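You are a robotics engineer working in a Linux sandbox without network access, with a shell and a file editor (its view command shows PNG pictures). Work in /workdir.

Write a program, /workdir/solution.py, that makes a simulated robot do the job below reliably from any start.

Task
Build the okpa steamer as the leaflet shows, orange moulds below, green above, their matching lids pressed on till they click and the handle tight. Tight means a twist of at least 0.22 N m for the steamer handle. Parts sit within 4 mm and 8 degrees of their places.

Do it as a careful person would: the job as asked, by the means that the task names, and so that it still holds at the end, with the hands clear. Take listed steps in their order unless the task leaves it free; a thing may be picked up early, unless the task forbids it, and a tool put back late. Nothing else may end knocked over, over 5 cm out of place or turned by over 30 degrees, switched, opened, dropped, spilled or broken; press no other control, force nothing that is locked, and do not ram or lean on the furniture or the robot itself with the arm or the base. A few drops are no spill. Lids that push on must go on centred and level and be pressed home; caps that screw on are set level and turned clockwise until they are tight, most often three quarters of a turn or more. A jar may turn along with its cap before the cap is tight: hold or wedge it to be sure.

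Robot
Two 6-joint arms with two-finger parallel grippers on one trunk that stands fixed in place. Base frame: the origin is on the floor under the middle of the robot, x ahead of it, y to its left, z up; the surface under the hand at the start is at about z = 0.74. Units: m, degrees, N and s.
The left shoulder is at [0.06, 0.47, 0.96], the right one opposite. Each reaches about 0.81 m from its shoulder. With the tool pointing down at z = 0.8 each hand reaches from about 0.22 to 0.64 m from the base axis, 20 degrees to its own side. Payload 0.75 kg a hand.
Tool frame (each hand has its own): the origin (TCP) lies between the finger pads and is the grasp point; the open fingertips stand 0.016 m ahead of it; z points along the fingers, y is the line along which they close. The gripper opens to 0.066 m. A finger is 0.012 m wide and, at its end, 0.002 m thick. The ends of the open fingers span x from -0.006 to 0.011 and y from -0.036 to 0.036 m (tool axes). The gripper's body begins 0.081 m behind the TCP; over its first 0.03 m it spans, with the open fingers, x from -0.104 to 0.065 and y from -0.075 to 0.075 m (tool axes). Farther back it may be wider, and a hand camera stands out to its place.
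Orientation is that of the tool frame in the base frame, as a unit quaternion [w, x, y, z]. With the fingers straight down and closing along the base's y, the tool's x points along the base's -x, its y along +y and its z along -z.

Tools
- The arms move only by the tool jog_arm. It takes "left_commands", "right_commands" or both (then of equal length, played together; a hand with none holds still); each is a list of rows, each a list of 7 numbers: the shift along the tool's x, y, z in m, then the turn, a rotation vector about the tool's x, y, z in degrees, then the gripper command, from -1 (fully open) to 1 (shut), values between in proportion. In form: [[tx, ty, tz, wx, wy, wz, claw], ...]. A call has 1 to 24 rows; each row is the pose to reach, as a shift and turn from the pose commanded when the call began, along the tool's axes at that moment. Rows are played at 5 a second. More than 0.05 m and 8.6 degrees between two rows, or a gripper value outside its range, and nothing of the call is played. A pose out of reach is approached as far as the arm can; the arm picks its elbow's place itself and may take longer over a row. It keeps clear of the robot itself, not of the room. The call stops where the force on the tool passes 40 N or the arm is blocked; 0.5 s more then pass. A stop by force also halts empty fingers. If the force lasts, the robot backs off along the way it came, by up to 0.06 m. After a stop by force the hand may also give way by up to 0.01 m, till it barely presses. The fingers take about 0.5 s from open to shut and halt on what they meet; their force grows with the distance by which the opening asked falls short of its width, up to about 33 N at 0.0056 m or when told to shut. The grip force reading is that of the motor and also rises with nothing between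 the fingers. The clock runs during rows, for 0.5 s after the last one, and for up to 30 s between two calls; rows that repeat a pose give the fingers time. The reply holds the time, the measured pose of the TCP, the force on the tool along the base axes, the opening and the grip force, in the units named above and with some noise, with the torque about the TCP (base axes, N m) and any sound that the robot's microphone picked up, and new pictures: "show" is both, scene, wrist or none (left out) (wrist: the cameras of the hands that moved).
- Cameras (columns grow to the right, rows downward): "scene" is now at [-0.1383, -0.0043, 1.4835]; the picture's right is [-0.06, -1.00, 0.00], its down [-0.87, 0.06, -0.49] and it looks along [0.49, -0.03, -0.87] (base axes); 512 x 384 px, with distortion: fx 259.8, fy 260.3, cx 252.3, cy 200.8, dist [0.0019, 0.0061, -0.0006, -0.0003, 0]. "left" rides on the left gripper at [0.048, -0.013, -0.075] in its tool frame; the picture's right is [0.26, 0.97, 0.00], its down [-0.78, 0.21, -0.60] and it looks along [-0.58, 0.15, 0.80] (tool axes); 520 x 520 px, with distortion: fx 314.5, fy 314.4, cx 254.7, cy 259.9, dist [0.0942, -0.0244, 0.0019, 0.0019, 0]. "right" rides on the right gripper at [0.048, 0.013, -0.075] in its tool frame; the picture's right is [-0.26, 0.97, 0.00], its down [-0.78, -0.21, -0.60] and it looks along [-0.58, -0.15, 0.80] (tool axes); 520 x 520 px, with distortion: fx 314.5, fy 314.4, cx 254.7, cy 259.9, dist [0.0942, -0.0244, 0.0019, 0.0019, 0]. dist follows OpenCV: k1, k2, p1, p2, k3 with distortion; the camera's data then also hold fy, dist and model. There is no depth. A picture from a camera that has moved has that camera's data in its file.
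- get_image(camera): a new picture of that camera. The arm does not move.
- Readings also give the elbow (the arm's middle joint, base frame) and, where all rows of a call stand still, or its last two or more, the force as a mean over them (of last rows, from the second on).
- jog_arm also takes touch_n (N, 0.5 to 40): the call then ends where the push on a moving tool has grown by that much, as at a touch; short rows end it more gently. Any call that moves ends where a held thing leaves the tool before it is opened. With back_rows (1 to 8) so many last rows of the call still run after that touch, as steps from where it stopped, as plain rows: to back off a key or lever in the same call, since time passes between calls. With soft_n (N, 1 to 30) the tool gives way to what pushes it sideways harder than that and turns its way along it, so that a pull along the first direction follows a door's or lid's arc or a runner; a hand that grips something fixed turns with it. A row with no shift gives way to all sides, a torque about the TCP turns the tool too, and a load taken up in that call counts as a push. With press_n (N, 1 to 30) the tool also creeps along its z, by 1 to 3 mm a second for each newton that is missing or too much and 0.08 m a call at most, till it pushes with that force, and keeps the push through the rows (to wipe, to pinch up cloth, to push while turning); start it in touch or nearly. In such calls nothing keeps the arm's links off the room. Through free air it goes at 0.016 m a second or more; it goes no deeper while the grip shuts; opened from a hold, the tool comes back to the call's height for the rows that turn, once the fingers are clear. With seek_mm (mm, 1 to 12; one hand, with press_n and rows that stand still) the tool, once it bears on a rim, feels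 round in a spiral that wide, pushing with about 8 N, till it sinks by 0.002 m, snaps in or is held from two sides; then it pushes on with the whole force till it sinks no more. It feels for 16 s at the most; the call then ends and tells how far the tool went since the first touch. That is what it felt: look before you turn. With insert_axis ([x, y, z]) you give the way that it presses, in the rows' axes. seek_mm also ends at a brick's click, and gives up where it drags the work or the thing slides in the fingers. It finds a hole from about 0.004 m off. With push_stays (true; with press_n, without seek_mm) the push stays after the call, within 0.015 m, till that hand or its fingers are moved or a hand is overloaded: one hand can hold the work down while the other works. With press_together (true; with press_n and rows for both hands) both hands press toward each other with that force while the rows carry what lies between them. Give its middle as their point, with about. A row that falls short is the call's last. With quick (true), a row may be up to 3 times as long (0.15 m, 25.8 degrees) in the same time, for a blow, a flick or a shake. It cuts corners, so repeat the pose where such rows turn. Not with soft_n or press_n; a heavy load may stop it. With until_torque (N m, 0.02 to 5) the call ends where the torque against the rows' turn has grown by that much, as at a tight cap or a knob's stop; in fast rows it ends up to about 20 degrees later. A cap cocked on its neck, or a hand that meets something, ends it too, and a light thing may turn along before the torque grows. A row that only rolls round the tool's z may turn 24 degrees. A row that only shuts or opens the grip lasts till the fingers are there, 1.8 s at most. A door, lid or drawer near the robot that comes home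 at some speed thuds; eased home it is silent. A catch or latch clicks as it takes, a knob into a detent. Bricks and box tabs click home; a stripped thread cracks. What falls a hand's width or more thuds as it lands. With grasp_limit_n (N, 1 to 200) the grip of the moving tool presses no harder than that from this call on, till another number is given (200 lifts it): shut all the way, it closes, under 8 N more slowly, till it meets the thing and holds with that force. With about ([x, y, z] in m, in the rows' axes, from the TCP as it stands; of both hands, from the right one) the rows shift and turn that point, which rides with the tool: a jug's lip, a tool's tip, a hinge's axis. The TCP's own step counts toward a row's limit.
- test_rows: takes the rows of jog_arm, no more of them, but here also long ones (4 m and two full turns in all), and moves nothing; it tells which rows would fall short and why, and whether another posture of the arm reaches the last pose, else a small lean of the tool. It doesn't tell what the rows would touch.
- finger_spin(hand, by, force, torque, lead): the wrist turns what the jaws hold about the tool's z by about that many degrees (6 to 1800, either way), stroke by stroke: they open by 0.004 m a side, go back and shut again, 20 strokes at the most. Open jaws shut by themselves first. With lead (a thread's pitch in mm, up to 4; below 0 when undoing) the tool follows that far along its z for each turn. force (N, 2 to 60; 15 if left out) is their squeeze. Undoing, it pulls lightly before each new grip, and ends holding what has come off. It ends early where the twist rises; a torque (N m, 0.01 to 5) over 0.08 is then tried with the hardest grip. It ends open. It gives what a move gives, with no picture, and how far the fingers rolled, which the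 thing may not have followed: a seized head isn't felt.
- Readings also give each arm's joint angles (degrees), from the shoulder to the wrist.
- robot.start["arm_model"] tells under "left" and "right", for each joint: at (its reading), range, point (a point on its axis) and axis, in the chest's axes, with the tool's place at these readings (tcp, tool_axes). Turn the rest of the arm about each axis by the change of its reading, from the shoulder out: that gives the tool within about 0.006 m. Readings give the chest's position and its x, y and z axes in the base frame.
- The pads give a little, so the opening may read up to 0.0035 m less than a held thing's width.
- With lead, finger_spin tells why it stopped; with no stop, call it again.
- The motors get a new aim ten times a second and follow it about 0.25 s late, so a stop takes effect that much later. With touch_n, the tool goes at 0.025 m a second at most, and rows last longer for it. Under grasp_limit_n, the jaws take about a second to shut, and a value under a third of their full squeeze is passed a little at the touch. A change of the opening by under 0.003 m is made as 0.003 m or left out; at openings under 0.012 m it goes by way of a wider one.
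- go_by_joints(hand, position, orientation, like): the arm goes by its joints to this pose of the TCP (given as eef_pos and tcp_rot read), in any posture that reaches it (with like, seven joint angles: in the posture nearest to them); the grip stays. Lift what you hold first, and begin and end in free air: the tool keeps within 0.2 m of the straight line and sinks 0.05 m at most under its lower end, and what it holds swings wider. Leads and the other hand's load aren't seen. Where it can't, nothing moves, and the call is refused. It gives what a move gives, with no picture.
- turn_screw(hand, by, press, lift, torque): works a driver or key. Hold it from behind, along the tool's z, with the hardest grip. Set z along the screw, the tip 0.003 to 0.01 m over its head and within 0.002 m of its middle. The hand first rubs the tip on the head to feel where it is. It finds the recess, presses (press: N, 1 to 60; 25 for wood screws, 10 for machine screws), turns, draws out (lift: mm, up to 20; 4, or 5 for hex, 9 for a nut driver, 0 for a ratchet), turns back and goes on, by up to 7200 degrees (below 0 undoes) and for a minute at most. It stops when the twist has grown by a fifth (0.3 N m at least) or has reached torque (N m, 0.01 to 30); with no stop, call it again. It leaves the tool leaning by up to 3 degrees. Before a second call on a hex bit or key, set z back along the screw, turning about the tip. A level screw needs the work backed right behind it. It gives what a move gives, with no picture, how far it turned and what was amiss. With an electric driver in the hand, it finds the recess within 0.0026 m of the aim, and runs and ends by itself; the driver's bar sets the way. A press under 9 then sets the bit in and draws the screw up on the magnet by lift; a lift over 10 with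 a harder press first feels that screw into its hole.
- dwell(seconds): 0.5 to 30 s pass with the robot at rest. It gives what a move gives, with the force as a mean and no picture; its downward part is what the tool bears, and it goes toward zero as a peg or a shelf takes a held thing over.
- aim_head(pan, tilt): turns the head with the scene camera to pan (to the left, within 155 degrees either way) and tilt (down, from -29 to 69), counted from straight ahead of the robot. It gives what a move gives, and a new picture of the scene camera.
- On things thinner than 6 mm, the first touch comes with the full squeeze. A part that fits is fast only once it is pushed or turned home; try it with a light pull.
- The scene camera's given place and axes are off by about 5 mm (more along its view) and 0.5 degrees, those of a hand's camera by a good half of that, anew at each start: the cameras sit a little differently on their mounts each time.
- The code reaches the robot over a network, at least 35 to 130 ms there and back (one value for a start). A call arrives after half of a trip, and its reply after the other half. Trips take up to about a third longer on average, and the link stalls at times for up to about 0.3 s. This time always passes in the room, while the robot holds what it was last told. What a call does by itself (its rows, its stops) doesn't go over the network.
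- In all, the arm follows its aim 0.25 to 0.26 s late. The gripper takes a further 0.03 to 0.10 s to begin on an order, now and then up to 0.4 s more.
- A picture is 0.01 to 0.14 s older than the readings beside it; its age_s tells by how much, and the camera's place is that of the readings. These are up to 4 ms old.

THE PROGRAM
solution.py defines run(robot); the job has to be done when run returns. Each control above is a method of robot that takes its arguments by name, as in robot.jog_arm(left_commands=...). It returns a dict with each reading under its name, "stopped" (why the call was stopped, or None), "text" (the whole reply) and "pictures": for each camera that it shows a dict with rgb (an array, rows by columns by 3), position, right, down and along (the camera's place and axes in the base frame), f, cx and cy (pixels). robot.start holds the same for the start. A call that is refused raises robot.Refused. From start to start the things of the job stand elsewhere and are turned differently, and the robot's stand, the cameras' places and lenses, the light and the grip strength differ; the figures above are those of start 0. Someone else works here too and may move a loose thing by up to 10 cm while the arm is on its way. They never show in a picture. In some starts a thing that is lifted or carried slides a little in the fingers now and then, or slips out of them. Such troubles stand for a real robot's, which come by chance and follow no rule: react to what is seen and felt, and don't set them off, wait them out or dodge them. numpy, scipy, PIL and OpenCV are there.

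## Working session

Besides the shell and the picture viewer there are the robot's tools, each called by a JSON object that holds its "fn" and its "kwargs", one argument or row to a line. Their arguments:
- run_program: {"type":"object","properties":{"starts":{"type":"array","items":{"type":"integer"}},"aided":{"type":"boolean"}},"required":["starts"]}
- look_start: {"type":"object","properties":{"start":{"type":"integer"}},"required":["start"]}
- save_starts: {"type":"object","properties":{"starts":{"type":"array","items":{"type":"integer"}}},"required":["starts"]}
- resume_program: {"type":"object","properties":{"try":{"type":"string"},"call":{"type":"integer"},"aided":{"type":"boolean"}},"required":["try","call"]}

Start 0 reads:
time_s: 0.0
left_eef_pos: [0.2745, 0.0916, 1.0621]
left_tcp_rot: [-0.005, 0.003, 1.0, 0.01]
left_ft_force: [0.0, 0.0, -0.1]
left_ft_torque: [0.03, -0.01, -0.01]
left_grip_width: 0.066
left_grip_force: 0.1
left_joint angles: [60.4, 16.2, 0.0, 68.0, 0.1, 97.1, 60.1]
left_elbow: [0.1299, 0.3469, 1.2308]
right_eef_pos: [0.4143, -0.2082, 0.9834]
right_tcp_rot: [-0.008, -0.002, 1.0, -0.006]
right_ft_force: [0.3, 0.1, 0.3]
right_ft_torque: [0.0, 0.0, -0.03]
right_grip_width: 0.066
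right_grip_force: 0.0
right_joint angles: [36.5, 17.7, 0.0, 80.8, 0.0, 82.7, 36.2]
right_elbow: [0.1791, -0.3818, 1.2282]
chest position: [-0.0001, 0.0001, 0.9599]
chest axes: [[1.0, 0.0, 0.0], [0.0, 1.0, 0.0], [0.0, 0.0, 1.0]]
head pan, tilt: [-3.6, 60.7]
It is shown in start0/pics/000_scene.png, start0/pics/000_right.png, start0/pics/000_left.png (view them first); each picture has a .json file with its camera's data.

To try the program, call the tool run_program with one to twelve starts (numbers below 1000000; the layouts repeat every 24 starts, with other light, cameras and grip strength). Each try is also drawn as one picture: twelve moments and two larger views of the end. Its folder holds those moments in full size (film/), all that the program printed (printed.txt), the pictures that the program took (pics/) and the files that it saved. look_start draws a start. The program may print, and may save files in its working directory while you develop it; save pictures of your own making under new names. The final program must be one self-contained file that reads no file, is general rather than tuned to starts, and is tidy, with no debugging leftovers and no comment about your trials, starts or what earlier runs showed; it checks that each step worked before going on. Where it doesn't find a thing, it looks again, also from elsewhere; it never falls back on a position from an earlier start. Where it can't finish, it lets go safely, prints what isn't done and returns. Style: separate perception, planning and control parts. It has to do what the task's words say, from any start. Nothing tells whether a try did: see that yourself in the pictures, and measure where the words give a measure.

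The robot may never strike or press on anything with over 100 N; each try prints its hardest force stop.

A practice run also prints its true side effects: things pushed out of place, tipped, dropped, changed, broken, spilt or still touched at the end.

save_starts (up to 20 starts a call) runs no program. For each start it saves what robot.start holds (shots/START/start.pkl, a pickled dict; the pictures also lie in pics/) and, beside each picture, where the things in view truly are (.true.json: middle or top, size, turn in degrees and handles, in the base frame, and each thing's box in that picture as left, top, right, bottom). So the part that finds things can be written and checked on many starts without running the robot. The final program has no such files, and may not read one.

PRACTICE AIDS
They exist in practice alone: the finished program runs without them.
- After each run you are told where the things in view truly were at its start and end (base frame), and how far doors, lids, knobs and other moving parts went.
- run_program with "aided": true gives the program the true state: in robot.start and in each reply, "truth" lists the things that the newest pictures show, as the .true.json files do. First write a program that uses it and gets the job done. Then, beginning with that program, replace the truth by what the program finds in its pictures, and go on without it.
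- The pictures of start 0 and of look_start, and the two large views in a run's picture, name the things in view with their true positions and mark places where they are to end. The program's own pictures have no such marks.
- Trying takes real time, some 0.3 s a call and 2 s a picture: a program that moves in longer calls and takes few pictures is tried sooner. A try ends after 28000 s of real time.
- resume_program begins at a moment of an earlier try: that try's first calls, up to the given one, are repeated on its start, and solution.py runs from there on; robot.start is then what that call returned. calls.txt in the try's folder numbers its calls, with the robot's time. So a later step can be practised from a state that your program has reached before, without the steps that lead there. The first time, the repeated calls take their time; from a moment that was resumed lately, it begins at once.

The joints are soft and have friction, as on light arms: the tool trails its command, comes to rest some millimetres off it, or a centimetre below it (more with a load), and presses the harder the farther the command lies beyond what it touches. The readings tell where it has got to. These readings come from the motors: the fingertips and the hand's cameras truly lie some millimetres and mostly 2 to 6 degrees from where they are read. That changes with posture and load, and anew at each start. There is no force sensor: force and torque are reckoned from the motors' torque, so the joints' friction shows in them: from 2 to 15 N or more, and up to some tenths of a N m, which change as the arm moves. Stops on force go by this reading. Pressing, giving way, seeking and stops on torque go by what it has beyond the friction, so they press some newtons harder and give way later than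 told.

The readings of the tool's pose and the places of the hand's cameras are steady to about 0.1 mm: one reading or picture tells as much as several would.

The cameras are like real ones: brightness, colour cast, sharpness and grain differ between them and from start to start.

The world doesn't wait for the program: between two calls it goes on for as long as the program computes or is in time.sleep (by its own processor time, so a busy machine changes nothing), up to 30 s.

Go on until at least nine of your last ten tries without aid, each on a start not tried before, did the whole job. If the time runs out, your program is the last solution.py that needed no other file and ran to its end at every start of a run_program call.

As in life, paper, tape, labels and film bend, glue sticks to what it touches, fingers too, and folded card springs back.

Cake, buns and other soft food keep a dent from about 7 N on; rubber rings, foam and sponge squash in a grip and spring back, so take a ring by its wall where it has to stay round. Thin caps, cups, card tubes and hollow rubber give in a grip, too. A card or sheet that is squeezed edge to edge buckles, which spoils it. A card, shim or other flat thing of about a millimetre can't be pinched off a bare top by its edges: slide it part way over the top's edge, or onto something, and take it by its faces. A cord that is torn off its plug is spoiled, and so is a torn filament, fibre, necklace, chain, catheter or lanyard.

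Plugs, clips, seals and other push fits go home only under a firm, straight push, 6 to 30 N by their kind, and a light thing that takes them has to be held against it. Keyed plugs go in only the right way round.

```bash
cd /workdir; ls -laR . | head -50; for f in start0/pics/*.json; do echo $f; cat $f; echo; done; nproc; free -g; python3 -c "import numpy, scipy, cv2, PIL; print(numpy.__version__, scipy.__version__, cv2.__version__, PIL.__version__)"; python3 --version; pip list 2>/dev/null
```

```text
.:
total 16
drwxr-xr-x  4 agent agent 4096 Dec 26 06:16 .
drwxr-xr-x 22 root  root  4096 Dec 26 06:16 ..
drwxr-xr-x  2 agent agent 4096 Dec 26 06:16 pics
drwxr-xr-x  3 agent agent 4096 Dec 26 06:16 start0

./pics:
total 8
drwxr-xr-x 2 agent agent 4096 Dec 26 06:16 .
drwxr-xr-x 4 agent agent 4096 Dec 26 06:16 ..

./start0:
total 12
drwxr-xr-x 3 agent agent 4096 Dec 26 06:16 .
drwxr-xr-x 4 agent agent 4096 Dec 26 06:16 ..
drwxr-xr-x 2 agent agent 4096 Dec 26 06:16 pics

./start0/pics:
total 1000
drwxr-xr-x 2 agent agent   4096 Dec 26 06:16 .
drwxr-xr-x 3 agent agent   4096 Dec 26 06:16 ..
-rw-r--r-- 1 agent agent    275 Jan  1  1970 000_left.json
-rw-r--r-- 1 agent agent 413300 Jan  1  1970 000_left.png
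-rw-r--r-- 1 agent agent    278 Jan  1  1970 000_right.json
-rw-r--r-- 1 agent agent 334998 Jan  1  1970 000_right.png
-rw-r--r-- 1 agent agent    278 Jan  1  1970 000_scene.json
-rw-r--r-- 1 agent agent 251927 Jan  1  1970 000_scene.png
start0/pics/000_left.json
{"position": [0.226, 0.0776, 1.1374], "right": [-0.2528, 0.9673, 0.0212], "down": [0.7833, 0.1917, 0.5913], "along": [0.5679, 0.1662, -0.8061], "f": 314.5, "cx": 254.7, "cy": 259.9, "fy": 314.4, "dist": [0.0942, -0.0244, 0.0019, 0.0019, 0], "model": "radial", "age_s": 0.105}
start0/pics/000_right.json
{"position": [0.369, -0.1949, 1.0578], "right": [0.2513, 0.9677, -0.0163], "down": [0.7867, -0.1944, 0.5859], "along": [0.5639, -0.1601, -0.8103], "f": 314.5, "cx": 254.7, "cy": 259.9, "fy": 314.4, "dist": [0.0942, -0.0244, 0.0019, 0.0019, 0], "model": "radial", "age_s": 0.117}
start0/pics/000_scene.json
{"position": [-0.1383, -0.0043, 1.4835], "right": [-0.0633, -0.998, 0.0], "down": [-0.8702, 0.0552, -0.4896], "along": [0.4886, -0.031, -0.8719], "f": 259.8, "cx": 252.3, "cy": 200.8, "fy": 260.3, "dist": [0.0019, 0.0061, -0.0006, -0.0003, 0], "model": "radial", "age_s": 0.115}
2
               total        used        free      shared  buff/cache   available
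Mem:               3           0           3           0           0           3
Swap:              0           0           0
2.3.5 1.16.1 4.12.0 12.3.0
Python 3.13.15
```

View /workdir/start0/pics/000_scene.png

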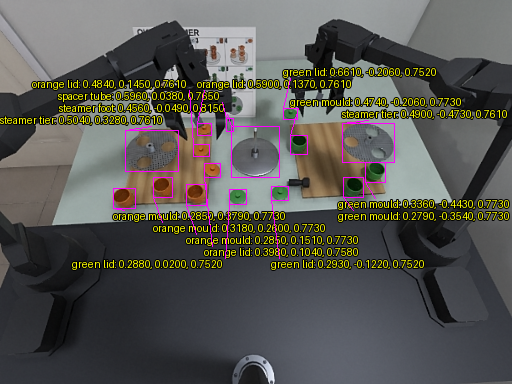

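View /workdir/start0/pics/000_right.png

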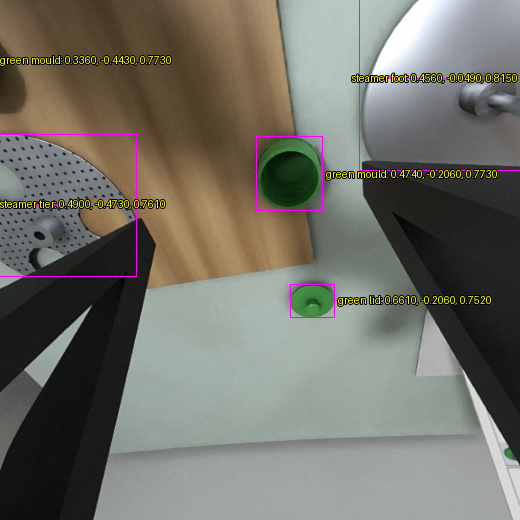

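View /workdir/start0/pics/000_left.png

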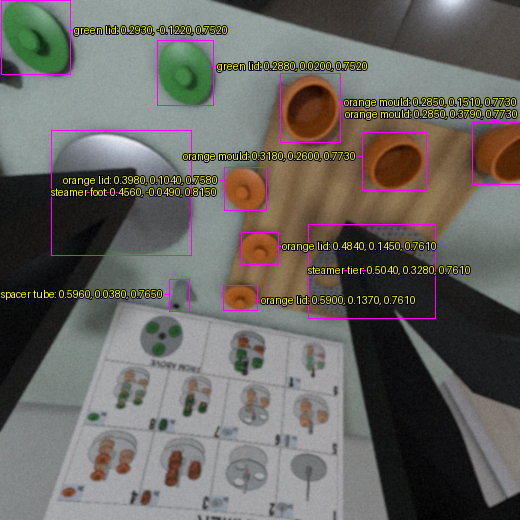

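{"fn": "save_starts", "kwargs": {
  "starts": [0,1,2,3,4,5,6,7,8,9,10,11]
}}

```text
shots/0: start.pkl, pics/000_scene.true.json, pics/000_right.true.json, pics/000_left.true.json
shots/1: start.pkl, pics/000_scene.true.json, pics/000_right.true.json, pics/000_left.true.json
shots/2: start.pkl, pics/000_scene.true.json, pics/000_right.true.json, pics/000_left.true.json
shots/3: start.pkl, pics/000_scene.true.json, pics/000_right.true.json, pics/000_left.true.json
shots/4: start.pkl, pics/000_scene.true.json, pics/000_right.true.json, pics/000_left.true.json
shots/5: start.pkl, pics/000_scene.true.json, pics/000_right.true.json, pics/000_left.true.json
shots/6: start.pkl, pics/000_scene.true.json, pics/000_right.true.json, pics/000_left.true.json
shots/7: start.pkl, pics/000_scene.true.json, pics/000_right.true.json, pics/000_left.true.json
shots/8: start.pkl, pics/000_scene.true.json, pics/000_right.true.json, pics/000_left.true.json
shots/9: start.pkl, pics/000_scene.true.json, pics/000_right.true.json, pics/000_left.true.json
shots/10: start.pkl, pics/000_scene.true.json, pics/000_right.true.json, pics/000_left.true.json
shots/11: start.pkl, pics/000_scene.true.json, pics/000_right.true.json, pics/000_left.true.json
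```

```bash
cd /workdir; ls -R shots/0; cat shots/0/pics/000_scene.true.json; python3 -c "
import pickle
s=pickle.load(open('shots/0/start.pkl','rb'))
for k,v in s.items():
    if k=='pictures':
        for c,p in v.items():
            print(c,{kk:(vv if kk!='rgb' else vv.shape) for kk,vv in p.items()})
    else: print(k,repr(v))
"
```

```text
shots/0:
pics
start.pkl

shots/0/pics:
000_left.json
000_left.png
000_left.true.json
000_right.json
000_right.png
000_right.true.json
000_scene.json
000_scene.png
000_scene.true.json
{"time_s": 0.0, "things": [{"name": "steamer foot", "centre": [0.456, -0.049, 0.815], "size": [0.176, 0.176, 0.15], "yaw": -93.0, "tilt": 0, "foot_top_z": [0.74, 0.89], "box": [231, 126, 279, 177]}, {"name": "steamer tier", "centre": [0.504, 0.328, 0.761], "size": [0.19, 0.19, 0.025], "yaw": -169.0, "tilt": 0, "foot_top_z": [0.749, 0.774], "box": [125, 130, 178, 171]}, {"name": "orange mould", "centre": [0.285, 0.379, 0.773], "size": [0.057, 0.057, 0.048], "yaw": -35.0, "tilt": 0, "foot_top_z": [0.749, 0.797], "box": [113, 188, 135, 208]}, {"name": "orange mould", "centre": [0.318, 0.26, 0.773], "size": [0.057, 0.057, 0.048], "yaw": -177.0, "tilt": 0, "foot_top_z": [0.749, 0.797], "box": [153, 177, 172, 197]}, {"name": "orange mould", "centre": [0.285, 0.151, 0.773], "size": [0.057, 0.057, 0.048], "yaw": 104.0, "tilt": 0, "foot_top_z": [0.749, 0.797], "box": [186, 184, 206, 205]}, {"name": "steamer tier", "centre": [0.49, -0.473, 0.761], "size": [0.19, 0.19, 0.025], "yaw": -4.0, "tilt": 0, "foot_top_z": [0.749, 0.774], "box": [342, 123, 394, 162]}, {"name": "green mould", "centre": [0.336, -0.443, 0.773], "size": [0.057, 0.057, 0.048], "yaw": -91.0, "tilt": 0, "foot_top_z": [0.749, 0.797], "box": [365, 162, 385, 182]}, {"name": "green mould", "centre":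 [0.279, -0.354, 0.773], "size": [0.057, 0.057, 0.048], "yaw": 153.0, "tilt": 0, "foot_top_z": [0.749, 0.797], "box": [343, 177, 363, 197]}, {"name": "green mould", "centre": [0.474, -0.206, 0.773], "size": [0.057, 0.057, 0.048], "yaw": -160.0, "tilt": 0, "foot_top_z": [0.749, 0.797], "box": [290, 135, 307, 154]}, {"name": "spacer tube", "centre": [0.596, 0.038, 0.765], "size": [0.022, 0.021, 0.05], "yaw": 160.0, "tilt": 0, "foot_top_z": [0.74, 0.79], "box": [226, 118, 233, 131]}, {"name": "orange lid", "centre": [0.59, 0.137, 0.761], "size": [0.056, 0.056, 0.024], "yaw": -173.0, "tilt": 0, "foot_top_z": [0.749, 0.773], "box": [197, 123, 211, 135]}, {"name": "orange lid", "centre": [0.484, 0.145, 0.761], "size": [0.056, 0.056, 0.024], "yaw": -92.0, "tilt": 0, "foot_top_z": [0.749, 0.773], "box": [193, 144, 209, 156]}, {"name": "orange lid", "centre": [0.398, 0.104, 0.758], "size": [0.056, 0.056, 0.024], "yaw": -21.0, "tilt": 18, "foot_top_z": [0.735, 0.781], "box": [204, 163, 220, 177]}, {"name": "green lid", "centre": [0.293, -0.122, 0.752], "size": [0.056, 0.056, 0.024], "yaw": -126.0, "tilt": 0, "foot_top_z": [0.74, 0.764], "box": [271, 186, 288, 200]}, {"name": "green lid", "centre": [0.288, 0.02, 0.752], "size": [0.056, 0.056, 0.024], "yaw": 66.0, "tilt": 0, "foot_top_z": [0.74, 0.764], "box": [229, 189, 246, 204]}, {"name": "green lid", "centre": [0.661, -0.206, 0.752], "size": [0.056, 0.056, 0.024], "yaw": -21.0, "tilt": 0, "foot_top_z": [0.74, 0.764], "box": [283, 108, 297, 119]}]}stopped None
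text 'time_s: 0.0\nleft_eef_pos: [0.2745, 0.0916, 1.0621]\nleft_tcp_rot: [-0.005, 0.003, 1.0, 0.01]\nleft_ft_force: [0.0, 0.0, -0.1]\nleft_ft_torque: [0.03, -0.01, -0.01]\nleft_grip_width: 0.066\nleft_grip_force: 0.1\nleft_joint angles: [60.4, 16.2, 0.0, 68.0, 0.1, 97.1, 60.1]\nleft_elbow: [0.1299, 0.3469, 1.2308]\nright_eef_pos: [0.4143, -0.2082, 0.9834]\nright_tcp_rot: [-0.008, -0.002, 1.0, -0.006]\nright_ft_force: [0.3, 0.1, 0.3]\nright_ft_torque: [0.0, 0.0, -0.03]\nright_grip_width: 0.066\nright_grip_force: 0.0\nright_joint angles: [36.5, 17.7, 0.0, 80.8, 0.0, 82.7, 36.2]\nright_elbow: [0.1791, -0.3818, 1.2282]\nchest position: [-0.0001, 0.0001, 0.9599]\nchest axes: [[1.0, 0.0, 0.0], [0.0, 1.0, 0.0], [0.0, 0.0, 1.0]]\nhead pan, tilt: [-3.6, 60.7]'
time_s 0.0
left_eef_pos [0.2745, 0.0916, 1.0621]
left_tcp_rot [-0.005, 0.003, 1.0, 0.01]
left_ft_force [0.0, 0.0, -0.1]
left_ft_torque [0.03, -0.01, -0.01]
left_grip_width 0.066
left_grip_force 0.1
left_joint angles [60.4, 16.2, 0.0, 68.0, 0.1, 97.1, 60.1]
left_elbow [0.1299, 0.3469, 1.2308]
right_eef_pos [0.4143, -0.2082, 0.9834]
right_tcp_rot [-0.008, -0.002, 1.0, -0.006]
right_ft_force [0.3, 0.1, 0.3]
right_ft_torque [0.0, 0.0, -0.03]
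right_grip_width 0.066
right_grip_force 0.0
right_joint angles [36.5, 17.7, 0.0, 80.8, 0.0, 82.7, 36.2]
right_elbow [0.1791, -0.3818, 1.2282]
chest position [-0.0001, 0.0001, 0.9599]
chest axes [[1.0, 0.0, 0.0], [0.0, 1.0, 0.0], [0.0, 0.0, 1.0]]
head pan, tilt [-3.6, 60.7]
scene {'position': array([-0.1383, -0.0043,  1.4835]), 'right': array([-0.0633, -0.998 ,  0.    ]), 'down': array([-0.8702,  0.0552, -0.4896]), 'along': array([ 0.4886, -0.031 , -0.8719]), 'f': 259.8, 'cx': 252.3, 'cy': 200.8, 'fy': 260.3, 'dist': array([ 0.0019,  0.0061, -0.0006, -0.0003,  0.    ]), 'model': 'radial', 'age_s': 0.115, 'rgb': (384, 512, 3)}
right {'position': array([ 0.369 , -0.1949,  1.0578]), 'right': array([ 0.2513,  0.9677, -0.0163]), 'down': array([ 0.7867, -0.1944,  0.5859]), 'along': array([ 0.5639, -0.1601, -0.8103]), 'f': 314.5, 'cx': 254.7, 'cy': 259.9, 'fy': 314.4, 'dist': array([ 0.0942, -0.0244,  0.0019,  0.0019,  0.    ]), 'model': 'radial', 'age_s': 0.117, 'rgb': (520, 520, 3)}
left {'position': array([0.226 , 0.0776, 1.1374]), 'right': array([-0.2528,  0.9673,  0.0212]), 'down': array([0.7833, 0.1917, 0.5913]), 'along': array([ 0.5679,  0.1662, -0.8061]), 'f': 314.5, 'cx': 254.7, 'cy': 259.9, 'fy': 314.4, 'dist': array([ 0.0942, -0.0244,  0.0019,  0.0019,  0.    ]), 'model': 'radial', 'age_s': 0.105, 'rgb': (520, 520, 3)}
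arm_model {'left': {'at': [60.43, 16.2, 0.0, 68.0, 0.05, 97.05, 60.11], 'range': [[-175.0, 175.0], [-104.0, 70.0], [0.0, 0.0], [2.0, 178.0], [-175.0, 175.0], [-105.0, 126.0], [-175.0, 175.0]], 'point': [[0.06, 0.47, -0.048], [0.06, 0.47, 0.0], [0.06, 0.47, 0.0], [0.1295, 0.3475, 0.2715], [0.2277, 0.1744, 0.2917], [0.2768, 0.0879, 0.3018], [0.2756, 0.0898, 0.1971]], 'axis': [[0.0, 0.0, -1.0], [0.8697, 0.4935, 0.0], [0.0, 0.0, 0.0], [0.8697, 0.4935, 0.0], [-0.491, 0.8653, -0.1011], [0.8698, 0.4934, -0.0009], [0.0116, -0.0185, 0.9998]], 'slides': [False, False, False, False, False, False, False], 'tcp': [0.2746, 0.0916, 0.1021], 'tool_axes': [[-0.9999, 0.0047, 0.0109], [0.0049, 0.9998, 0.0185], [-0.0108, 0.0185, -0.9998]]}, 'right': {'at': [36.46, 17.74, 0.0, 80.8, -0.01, 82.67, 36.23], 'range': [[-175.0, 175.0], [-104.0, 70.0], [0.0, 0.0], [2.0, 178.0], [-175.0, 175.0], [-105.0, 126.0], [-175.0, 175.0]], 'point': [[0.06, -0.47, -0.0481], [0.06, -0.47, 0.0], [0.06, -0.47, 0.0], [0.1791, -0.382, 0.2676], [0.3382, -0.2644, 0.2379], [0.4177, -0.2057, 0.2231], [0.4159, -0.207, 0.1184]], 'axis': [[0.0, 0.0, 1.0], [-0.5943, 0.8042, 0.0], [0.0, 0.0, 0.0], [-0.5943, 0.8042, 0.0], [0.7953, 0.5877, -0.1484], [-0.5943, 0.8042, -0.0001], [-0.0169, -0.0126, -0.9998]], 'slides': [False, False, False, False, False, False, False], 'tcp': [0.4144, -0.2082, 0.0234], 'tool_axes': [[-0.9999, -0.0033, 0.0161], [-0.0035, 0.9999, -0.0126], [-0.0161, -0.0126, -0.9998]]}}
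```

{"fn": "save_starts", "kwargs": {
  "starts": [12,13,14,15,16,17,18,19,20,21,22,23]
}}

```text
shots/12: start.pkl, pics/000_scene.true.json, pics/000_right.true.json, pics/000_left.true.json
shots/13: start.pkl, pics/000_scene.true.json, pics/000_right.true.json, pics/000_left.true.json
shots/14: start.pkl, pics/000_scene.true.json, pics/000_right.true.json, pics/000_left.true.json
shots/15: start.pkl, pics/000_scene.true.json, pics/000_right.true.json, pics/000_left.true.json
shots/16: start.pkl, pics/000_scene.true.json, pics/000_right.true.json, pics/000_left.true.json
shots/17: start.pkl, pics/000_scene.true.json, pics/000_right.true.json, pics/000_left.true.json
shots/18: start.pkl, pics/000_scene.true.json, pics/000_right.true.json, pics/000_left.true.json
shots/19: start.pkl, pics/000_scene.true.json, pics/000_right.true.json, pics/000_left.true.json
shots/20: start.pkl, pics/000_scene.true.json, pics/000_right.true.json, pics/000_left.true.json
shots/21: start.pkl, pics/000_scene.true.json, pics/000_right.true.json, pics/000_left.true.json
shots/22: start.pkl, pics/000_scene.true.json, pics/000_right.true.json, pics/000_left.true.json
shots/23: start.pkl, pics/000_scene.true.json, pics/000_right.true.json, pics/000_left.true.json
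```

```bash
cd /workdir; mkdir -p tmp; python3 -c "
import pickle,numpy as np,cv2
for part in range(2):
  ims=[]
  for i in range(12*part,12*part+12):
    s=pickle.load(open(f'shots/{i}/start.pkl','rb'))
    im=s['pictures']['scene']['rgb'][0:260,40:472].copy()
    im=cv2.resize(im,None,fx=1.5,fy=1.5,interpolation=cv2.INTER_CUBIC)
    cv2.putText(im,str(i),(5,25),0,1,(255,255,0),2)
    ims.append(im)
  g=np.vstack([np.hstack(ims[r*3:r*3+3]) for r in range(4)])
  cv2.imwrite(f'tmp/grid{part}.png',g[:,:,::-1])
"
```

```text
(no output)
```

View /workdir/tmp/grid0.png

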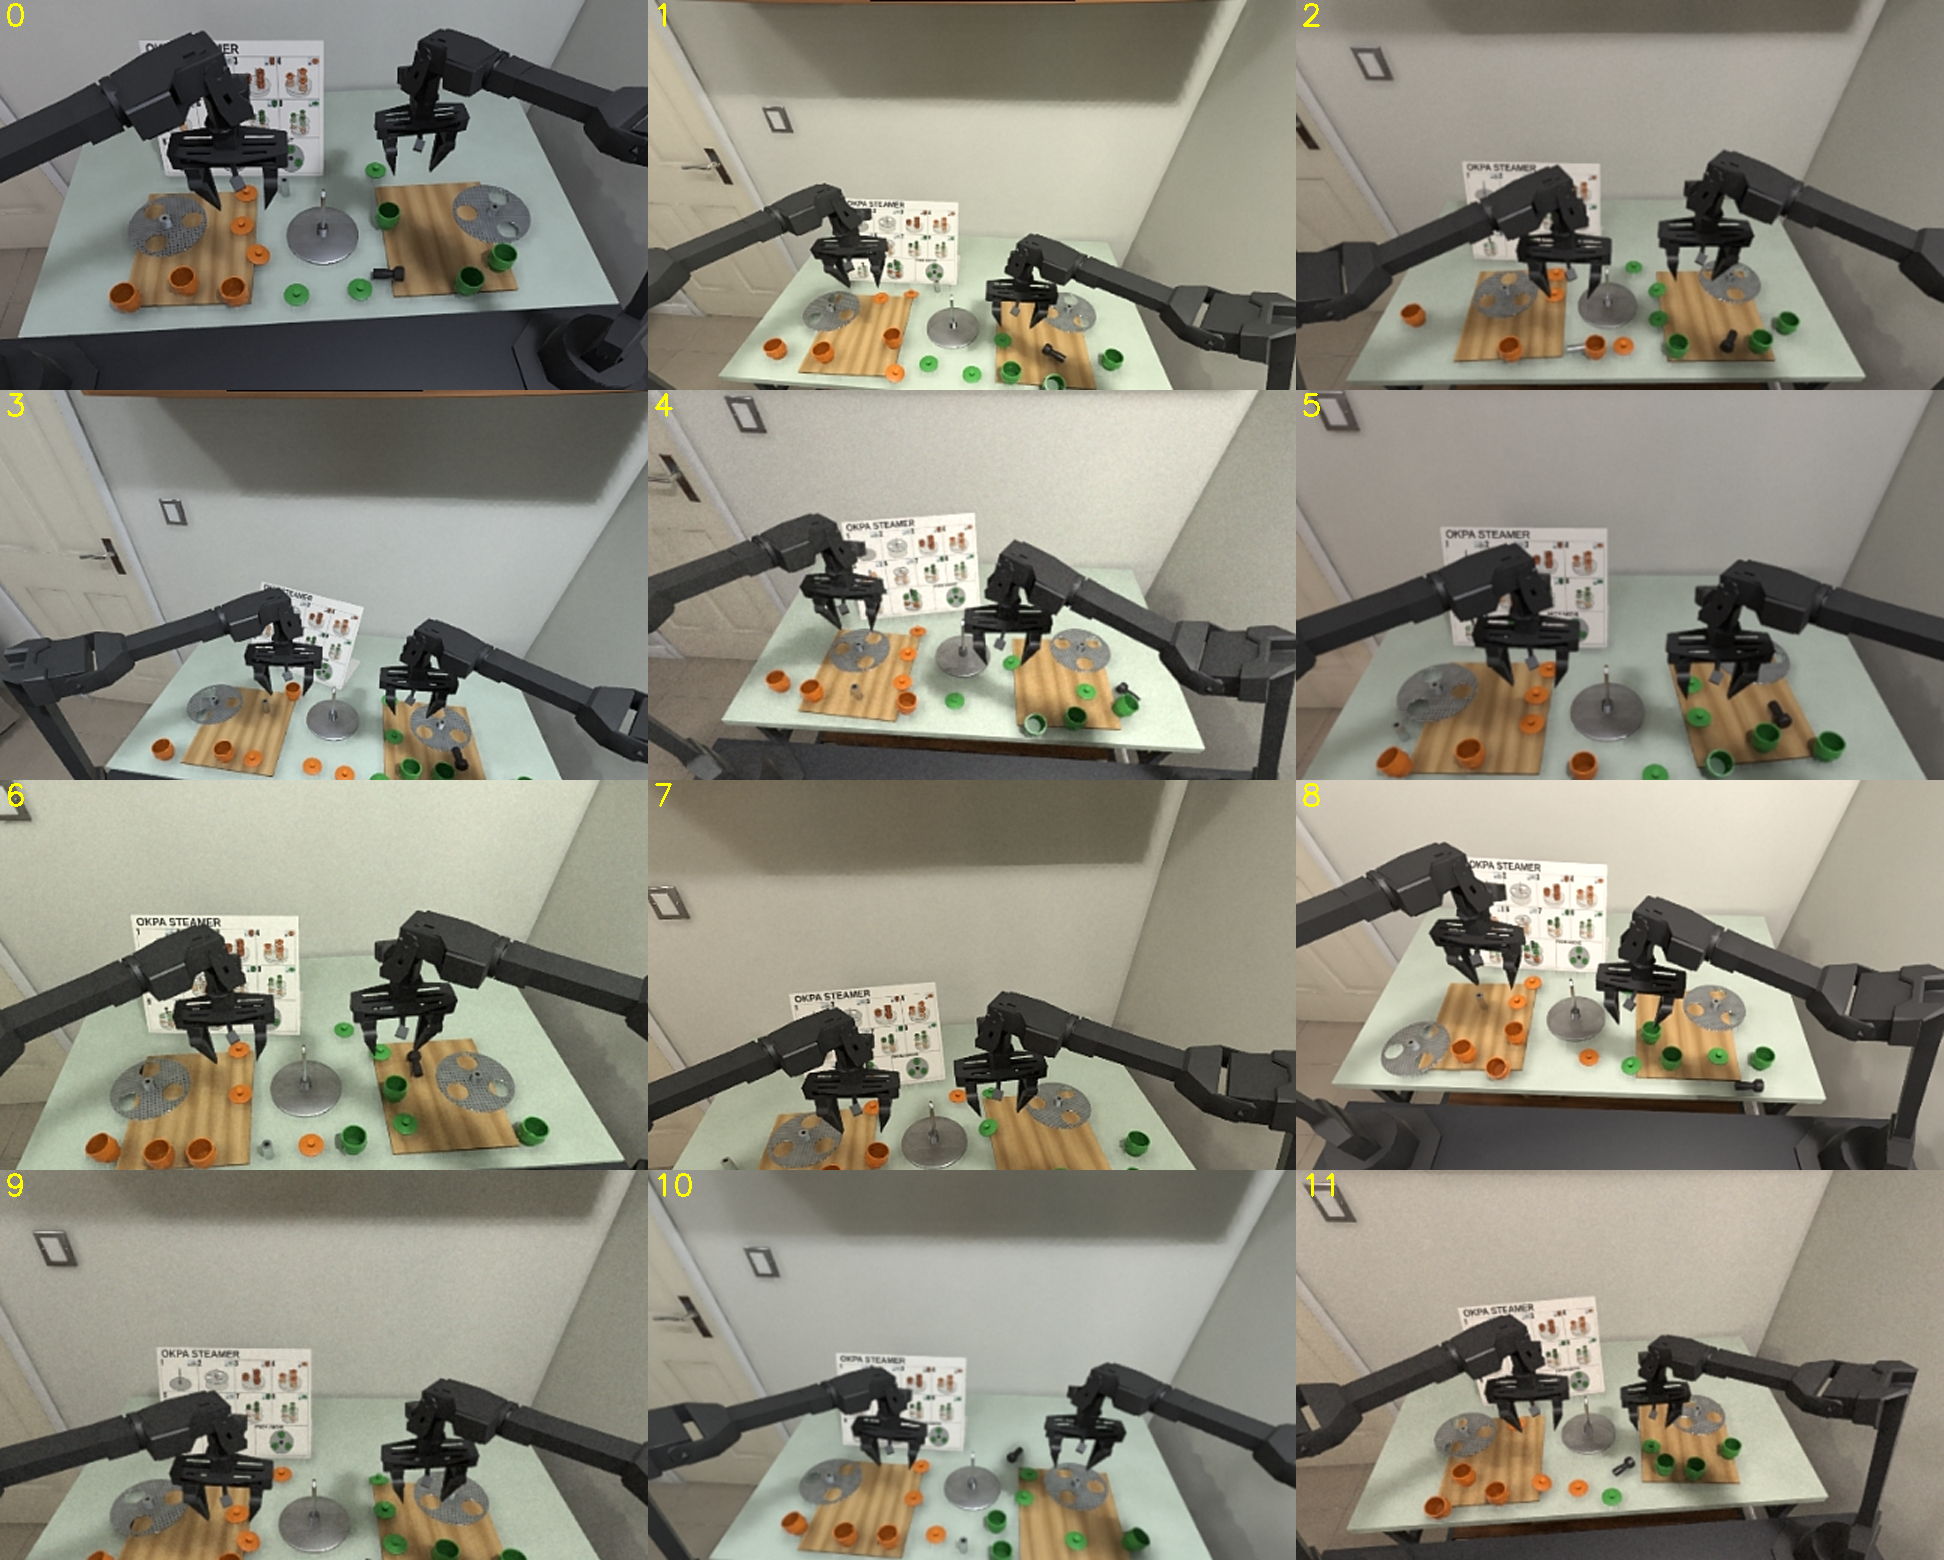

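View /workdir/tmp/grid1.png

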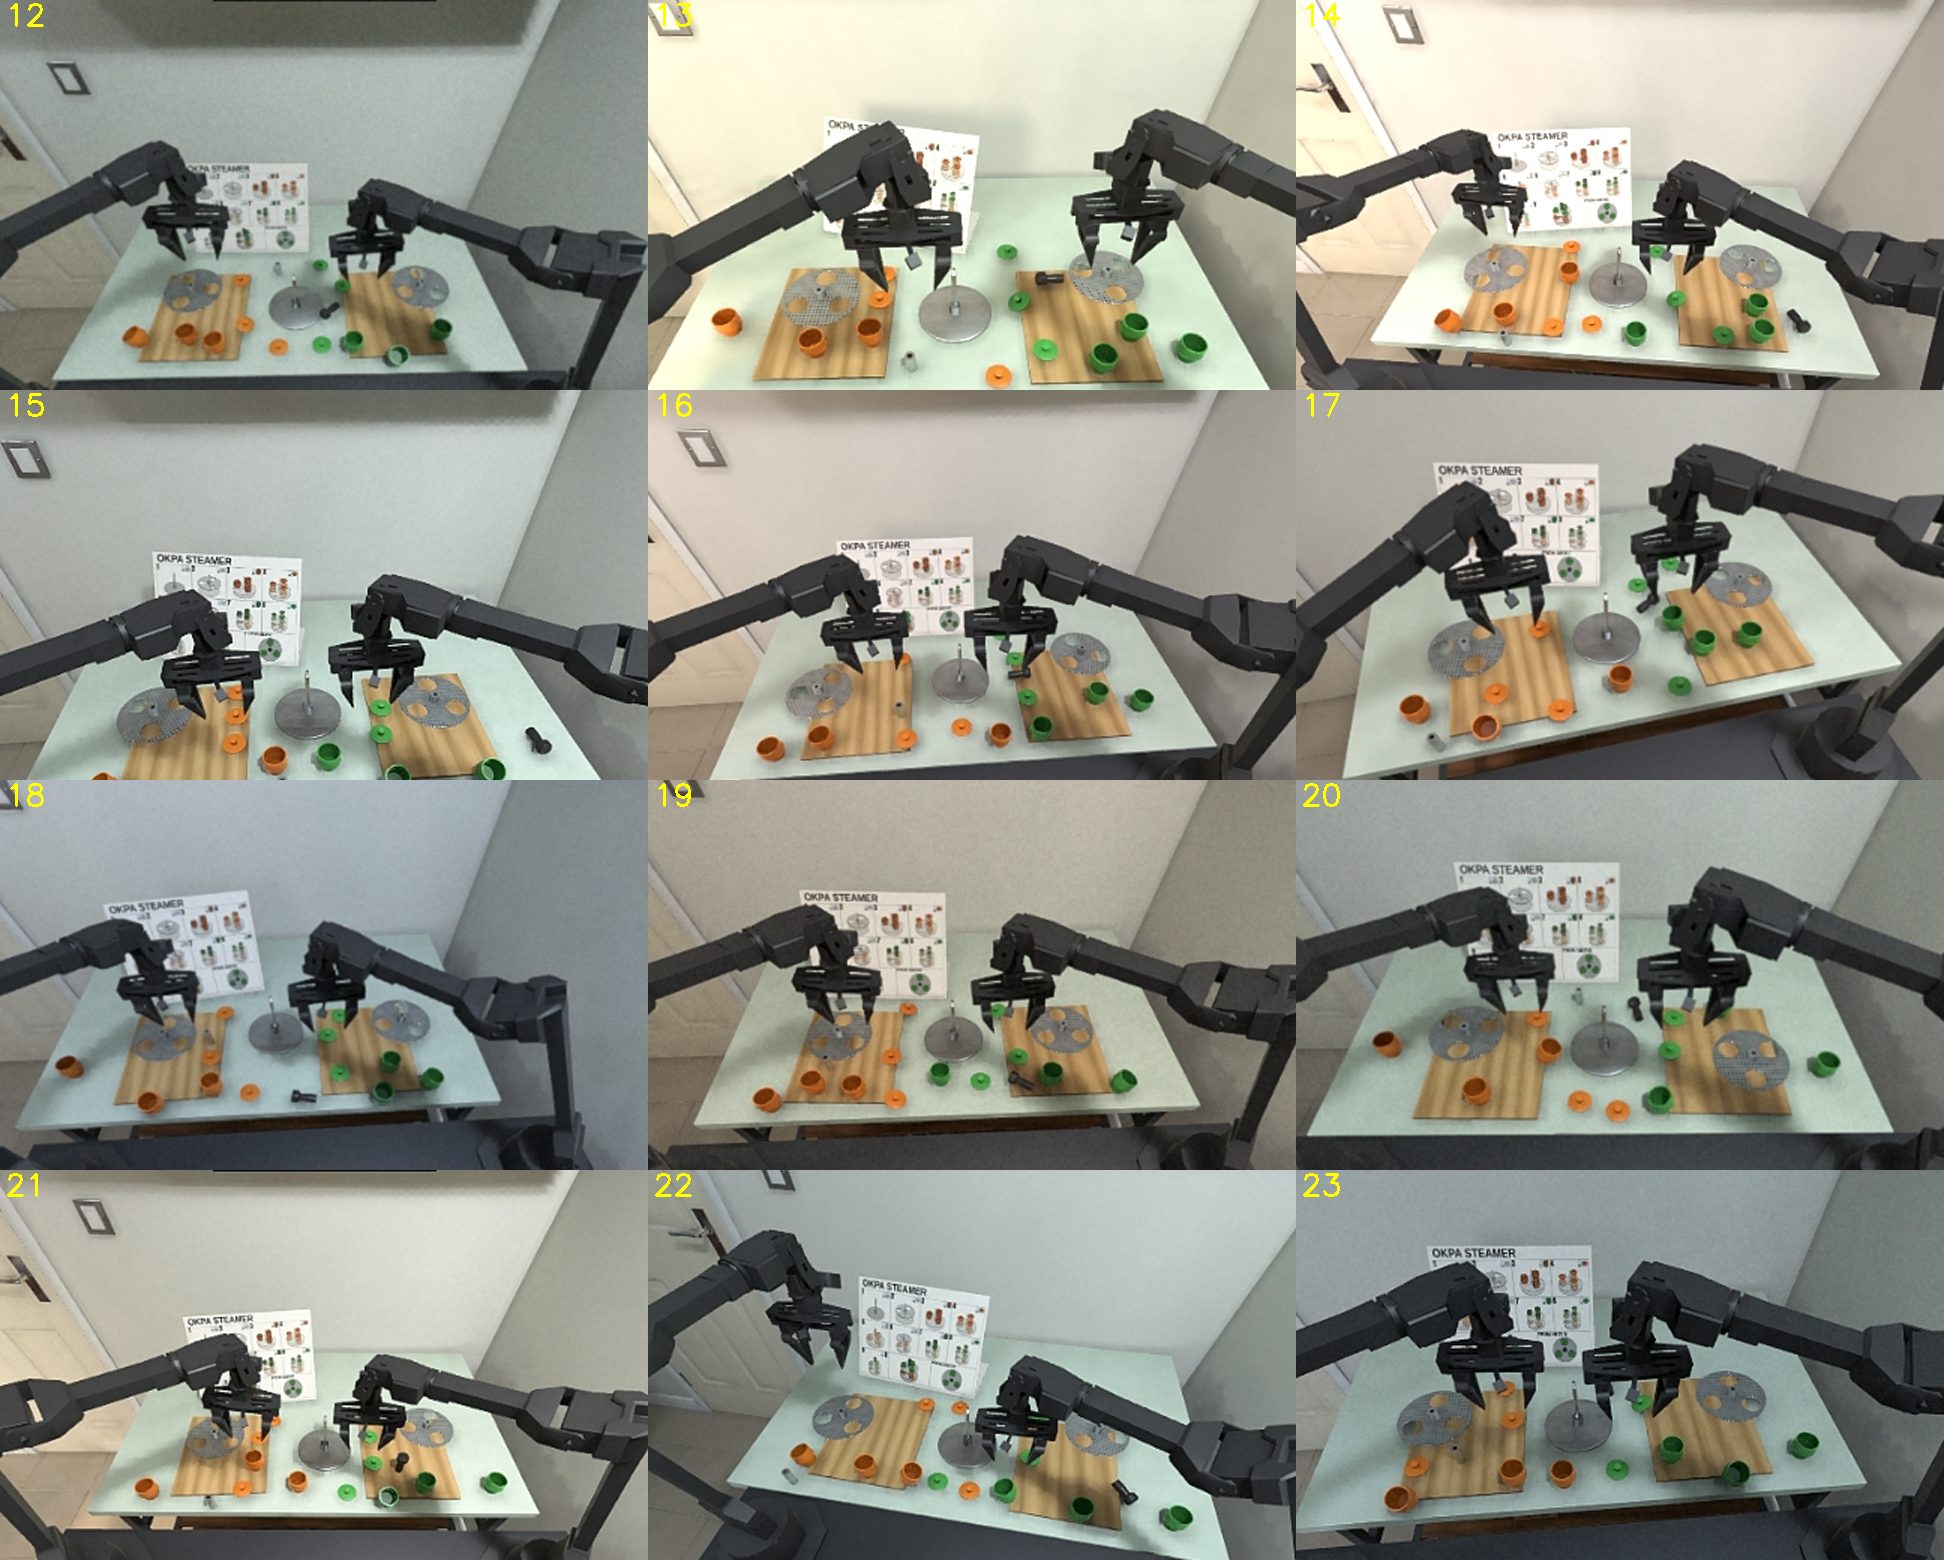

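```bash
cd /workdir; python3 -c "
import json,glob,pickle
import numpy as np
allt={}
for i in range(24):
    seen={}
    for c in ['scene','left','right']:
        for t in json.load(open(f'shots/{i}/pics/000_{c}.true.json'))['things']:
            seen[(t['name'],tuple(t['centre']))]=t
    for t in seen.values(): allt.setdefault(t['name'],[]).append((i,t))
for n,l in allt.items():
    C=np.array([t['centre'] for i,t in l])
    print(n,len(l),'min',C.min(0),'max',C.max(0),set(tuple(t['size']) for i,t in l), set(k for i,t in l for k in t))
    print('   tilted:',[(i,t['tilt'],t['centre']) for i,t in l if t['tilt']>0])
print([(i,t['centre'][:2]) for i,t in allt['steamer foot']])
print([(i,t['centre']) for i,t in allt['spacer tube']])
"
```

```text
steamer foot 24 min [ 0.456 -0.148  0.815] max [0.564 0.135 0.815] {(0.176, 0.176, 0.15)} {'name', 'centre', 'size', 'foot_top_z', 'tilt', 'box', 'yaw'}
   tilted: []
steamer tier 48 min [ 0.394 -0.556  0.759] max [0.67  0.574 0.761] {(0.19, 0.19, 0.025)} {'name', 'centre', 'size', 'foot_top_z', 'tilt', 'box', 'yaw'}
   tilted: [(8, 4, [0.394, 0.574, 0.759])]
orange mould 72 min [ 0.283 -0.148  0.764] max [0.582 0.662 0.773] {(0.057, 0.057, 0.048)} {'name', 'centre', 'size', 'foot_top_z', 'tilt', 'box', 'yaw'}
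   tilted: [(4, 13, [0.343, 0.202, 0.768]), (5, 21, [0.327, 0.458, 0.77]), (6, 13, [0.314, 0.418, 0.768]), (7, 18, [0.453, 0.15, 0.769]), (8, 20, [0.316, 0.315, 0.77]), (9, 23, [0.367, 0.46, 0.77]), (10, 14, [0.324, 0.51, 0.768]), (11, 17, [0.303, 0.418, 0.769]), (12, 23, [0.332, 0.506, 0.77]), (14, 21, [0.327, 0.457, 0.77]), (15, 20, [0.334, 0.409, 0.77]), (15, 17, [0.303, 0.251, 0.769]), (17, 21, [0.307, 0.158, 0.77]), (18, 14, [0.306, 0.405, 0.768]), (20, 24, [0.429, 0.147, 0.77]), (22, 16, [0.326, 0.564, 0.769]), (22, 24, [0.319, 0.255, 0.77]), (23, 20, [0.307, 0.417, 0.77])]
green mould 72 min [ 0.258 -0.53   0.764] max [0.579 0.041 0.773] {(0.057, 0.057, 0.048)} {'name', 'centre', 'size', 'foot_top_z', 'tilt', 'box', 'yaw'}
   tilted: [(1, 22, [0.308, -0.2, 0.77]), (4, 23, [0.373, -0.392, 0.77]), (4, 22, [0.299, -0.144, 0.77]), (5, 20, [0.329, -0.204, 0.77]), (7, 14, [0.312, -0.444, 0.768]), (10, 21, [0.337, -0.39, 0.77]), (12, 19, [0.258, -0.225, 0.77]), (15, 22, [0.308, -0.425, 0.77]), (15, 20, [0.307, -0.214, 0.77]), (17, 15, [0.524, -0.325, 0.769]), (18, 16, [0.302, -0.206, 0.769]), (18, 13, [0.336, -0.348, 0.768]), (19, 20, [0.336, -0.438, 0.77]), (20, 14, [0.29, -0.118, 0.768]), (21, 22, [0.308, -0.2, 0.77]), (22, 19, [0.313, -0.002, 0.769]), (23, 23, [0.309, -0.322, 0.77])]
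spacer tube 24 min [0.257 0.033 0.751] max [0.686 0.573 0.774] {(0.022, 0.021, 0.05)} {'name', 'centre', 'size', 'foot_top_z', 'tilt', 'box', 'yaw'}
   tilted: [(2, 90, [0.357, 0.09, 0.751])]
orange lid 72 min [ 0.277 -0.075  0.752] max [0.681 0.412 0.761] {(0.056, 0.056, 0.024)} {'name', 'centre', 'size', 'foot_top_z', 'tilt', 'box', 'yaw'}
   tilted: [(0, 18, [0.398, 0.104, 0.758]), (1, 21, [0.649, 0.27, 0.759]), (1, 20, [0.319, 0.243, 0.758]), (4, 14, [0.647, 0.22, 0.757]), (9, 21, [0.45, 0.159, 0.759]), (11, 22, [0.374, 0.158, 0.759]), (12, 21, [0.384, 0.207, 0.759]), (19, 15, [0.652, 0.141, 0.757]), (19, 16, [0.32, 0.157, 0.757]), (21, 17, [0.635, 0.156, 0.758])]
green lid 72 min [ 0.288 -0.396  0.752] max [0.764 0.184 0.761] {(0.056, 0.056, 0.024)} {'name', 'centre', 'size', 'foot_top_z', 'tilt', 'box', 'yaw'}
   tilted: [(2, 22, [0.562, -0.138, 0.759]), (2, 17, [0.453, -0.132, 0.758]), (3, 15, [0.297, -0.081, 0.757]), (4, 20, [0.527, -0.088, 0.758]), (7, 15, [0.666, -0.174, 0.757]), (7, 25, [0.528, -0.14, 0.76]), (8, 13, [0.65, -0.024, 0.756]), (8, 16, [0.353, -0.03, 0.757]), (9, 23, [0.656, -0.161, 0.759]), (11, 22, [0.697, -0.162, 0.759]), (13, 26, [0.517, -0.137, 0.76]), (14, 24, [0.465, -0.139, 0.759]), (19, 18, [0.631, -0.134, 0.758]), (22, 20, [0.612, -0.073, 0.758]), (23, 24, [0.562, -0.139, 0.759])]
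[(0, [0.456, -0.049]), (1, [0.515, 0.1]), (2, [0.515, 0.01]), (3, [0.509, 0.075]), (4, [0.557, 0.062]), (5, [0.494, 0.027]), (6, [0.469, -0.016]), (7, [0.507, 0.006]), (8, [0.525, 0.135]), (9, [0.515, 0.01]), (10, [0.512, 0.042]), (11, [0.564, 0.022]), (12, [0.456, 0.057]), (13, [0.495, 0.016]), (14, [0.516, 0.028]), (15, [0.54, -0.036]), (16, [0.502, -0.03]), (17, [0.525, -0.148]), (18, [0.562, 0.086]), (19, [0.531, 0.002]), (20, [0.465, 0.01]), (21, [0.511, -0.022]), (22, [0.472, 0.128]), (23, [0.512, 0.03])]
[(0, [0.596, 0.038, 0.765]), (1, [0.686, 0.18, 0.765]), (2, [0.357, 0.09, 0.751]), (3, [0.502, 0.3, 0.774]), (4, [0.37, 0.346, 0.774]), (5, [0.412, 0.479, 0.765]), (6, [0.289, 0.073, 0.765]), (7, [0.466, 0.502, 0.765]), (8, [0.551, 0.416, 0.774]), (9, [0.295, 0.206, 0.765]), (10, [0.294, 0.052, 0.765]), (11, [0.678, 0.193, 0.765]), (12, [0.606, 0.122, 0.765]), (13, [0.343, 0.109, 0.765]), (14, [0.294, 0.302, 0.765]), (15, [0.311, 0.033, 0.765]), (16, [0.38, 0.143, 0.774]), (17, [0.3, 0.265, 0.765]), (18, [0.526, 0.283, 0.774]), (19, [0.429, 0.343, 0.774]), (20, [0.628, 0.08, 0.765]), (21, [0.294, 0.302, 0.765]), (22, [0.257, 0.573, 0.765]), (23, [0.417, 0.312, 0.774])]
```

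{"fn": "look_start", "kwargs": {
  "start": 2
}}

```text
time_s: 0.0
left_eef_pos: [0.2811, 0.0692, 1.0564]
left_tcp_rot: [-0.005, 0.002, 1.0, 0.01]
left_ft_force: [0.2, 0.2, 0.6]
left_ft_torque: [0.0, 0.0, 0.01]
left_grip_width: 0.0659
left_grip_force: 0.0
left_joint angles: [61.1, 21.4, 0.0, 61.2, 0.0, 98.7, 60.9]
left_elbow: [0.14, 0.3261, 1.2179]
right_eef_pos: [0.3147, -0.1608, 1.0689]
right_tcp_rot: [-0.006, -0.003, 1.0, -0.007]
right_ft_force: [-0.3, -0.4, -0.2]
right_ft_torque: [-0.01, 0.02, -0.01]
right_grip_width: 0.0659
right_grip_force: 0.1
right_joint angles: [50.5, 8.9, 0.0, 77.0, 0.0, 95.2, 50.2]
right_elbow: [0.1269, -0.3889, 1.247]
chest position: [0.0001, 0.0, 0.96]
chest axes: [[1.0, 0.0, 0.0], [0.0, 1.0, 0.0], [0.0, 0.0, 1.0]]
head pan, tilt: [-0.8, 49.1]
pictures: runs/003_start2/pics/000_scene.png, runs/003_start2/pics/000_right.png, runs/003_start2/pics/000_left.png
```

```bash
cd /workdir; cat > solution.py <<'EOF'
import numpy as np, time
from scipy.spatial.transform import Rotation as Rot
def R_of(q): return Rot.from_quat([q[1],q[2],q[3],q[0]]).as_matrix()
def q_of(R):
    x,y,z,w=Rot.from_matrix(R).as_quat(); return [float(w),float(x),float(y),float(z)]
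DOWN=np.diag([-1.,1,-1])
def run(robot):
    print([a for a in dir(robot) if not a.startswith('_')])
    print(robot.start.get('truth'))
    for p,pitch in (([0.45,0.17,1.0],30),([0.56,0.22,0.98],45),([0.58,0.14,1.02],45),([0.58,0.27,1.02],45),([0.58,0.14,0.90],45),([0.58,0.27,0.90],45)):
        R=Rot.from_euler('y',-pitch,degrees=True).as_matrix()@DOWN
        r=robot.go_by_joints(hand='left',position=p,orientation=q_of(R))
        print(r['text'])
        r=robot.get_image(camera='left')
        print(r['text']); print(r.keys())
EOF
```

```text
(no output)
```

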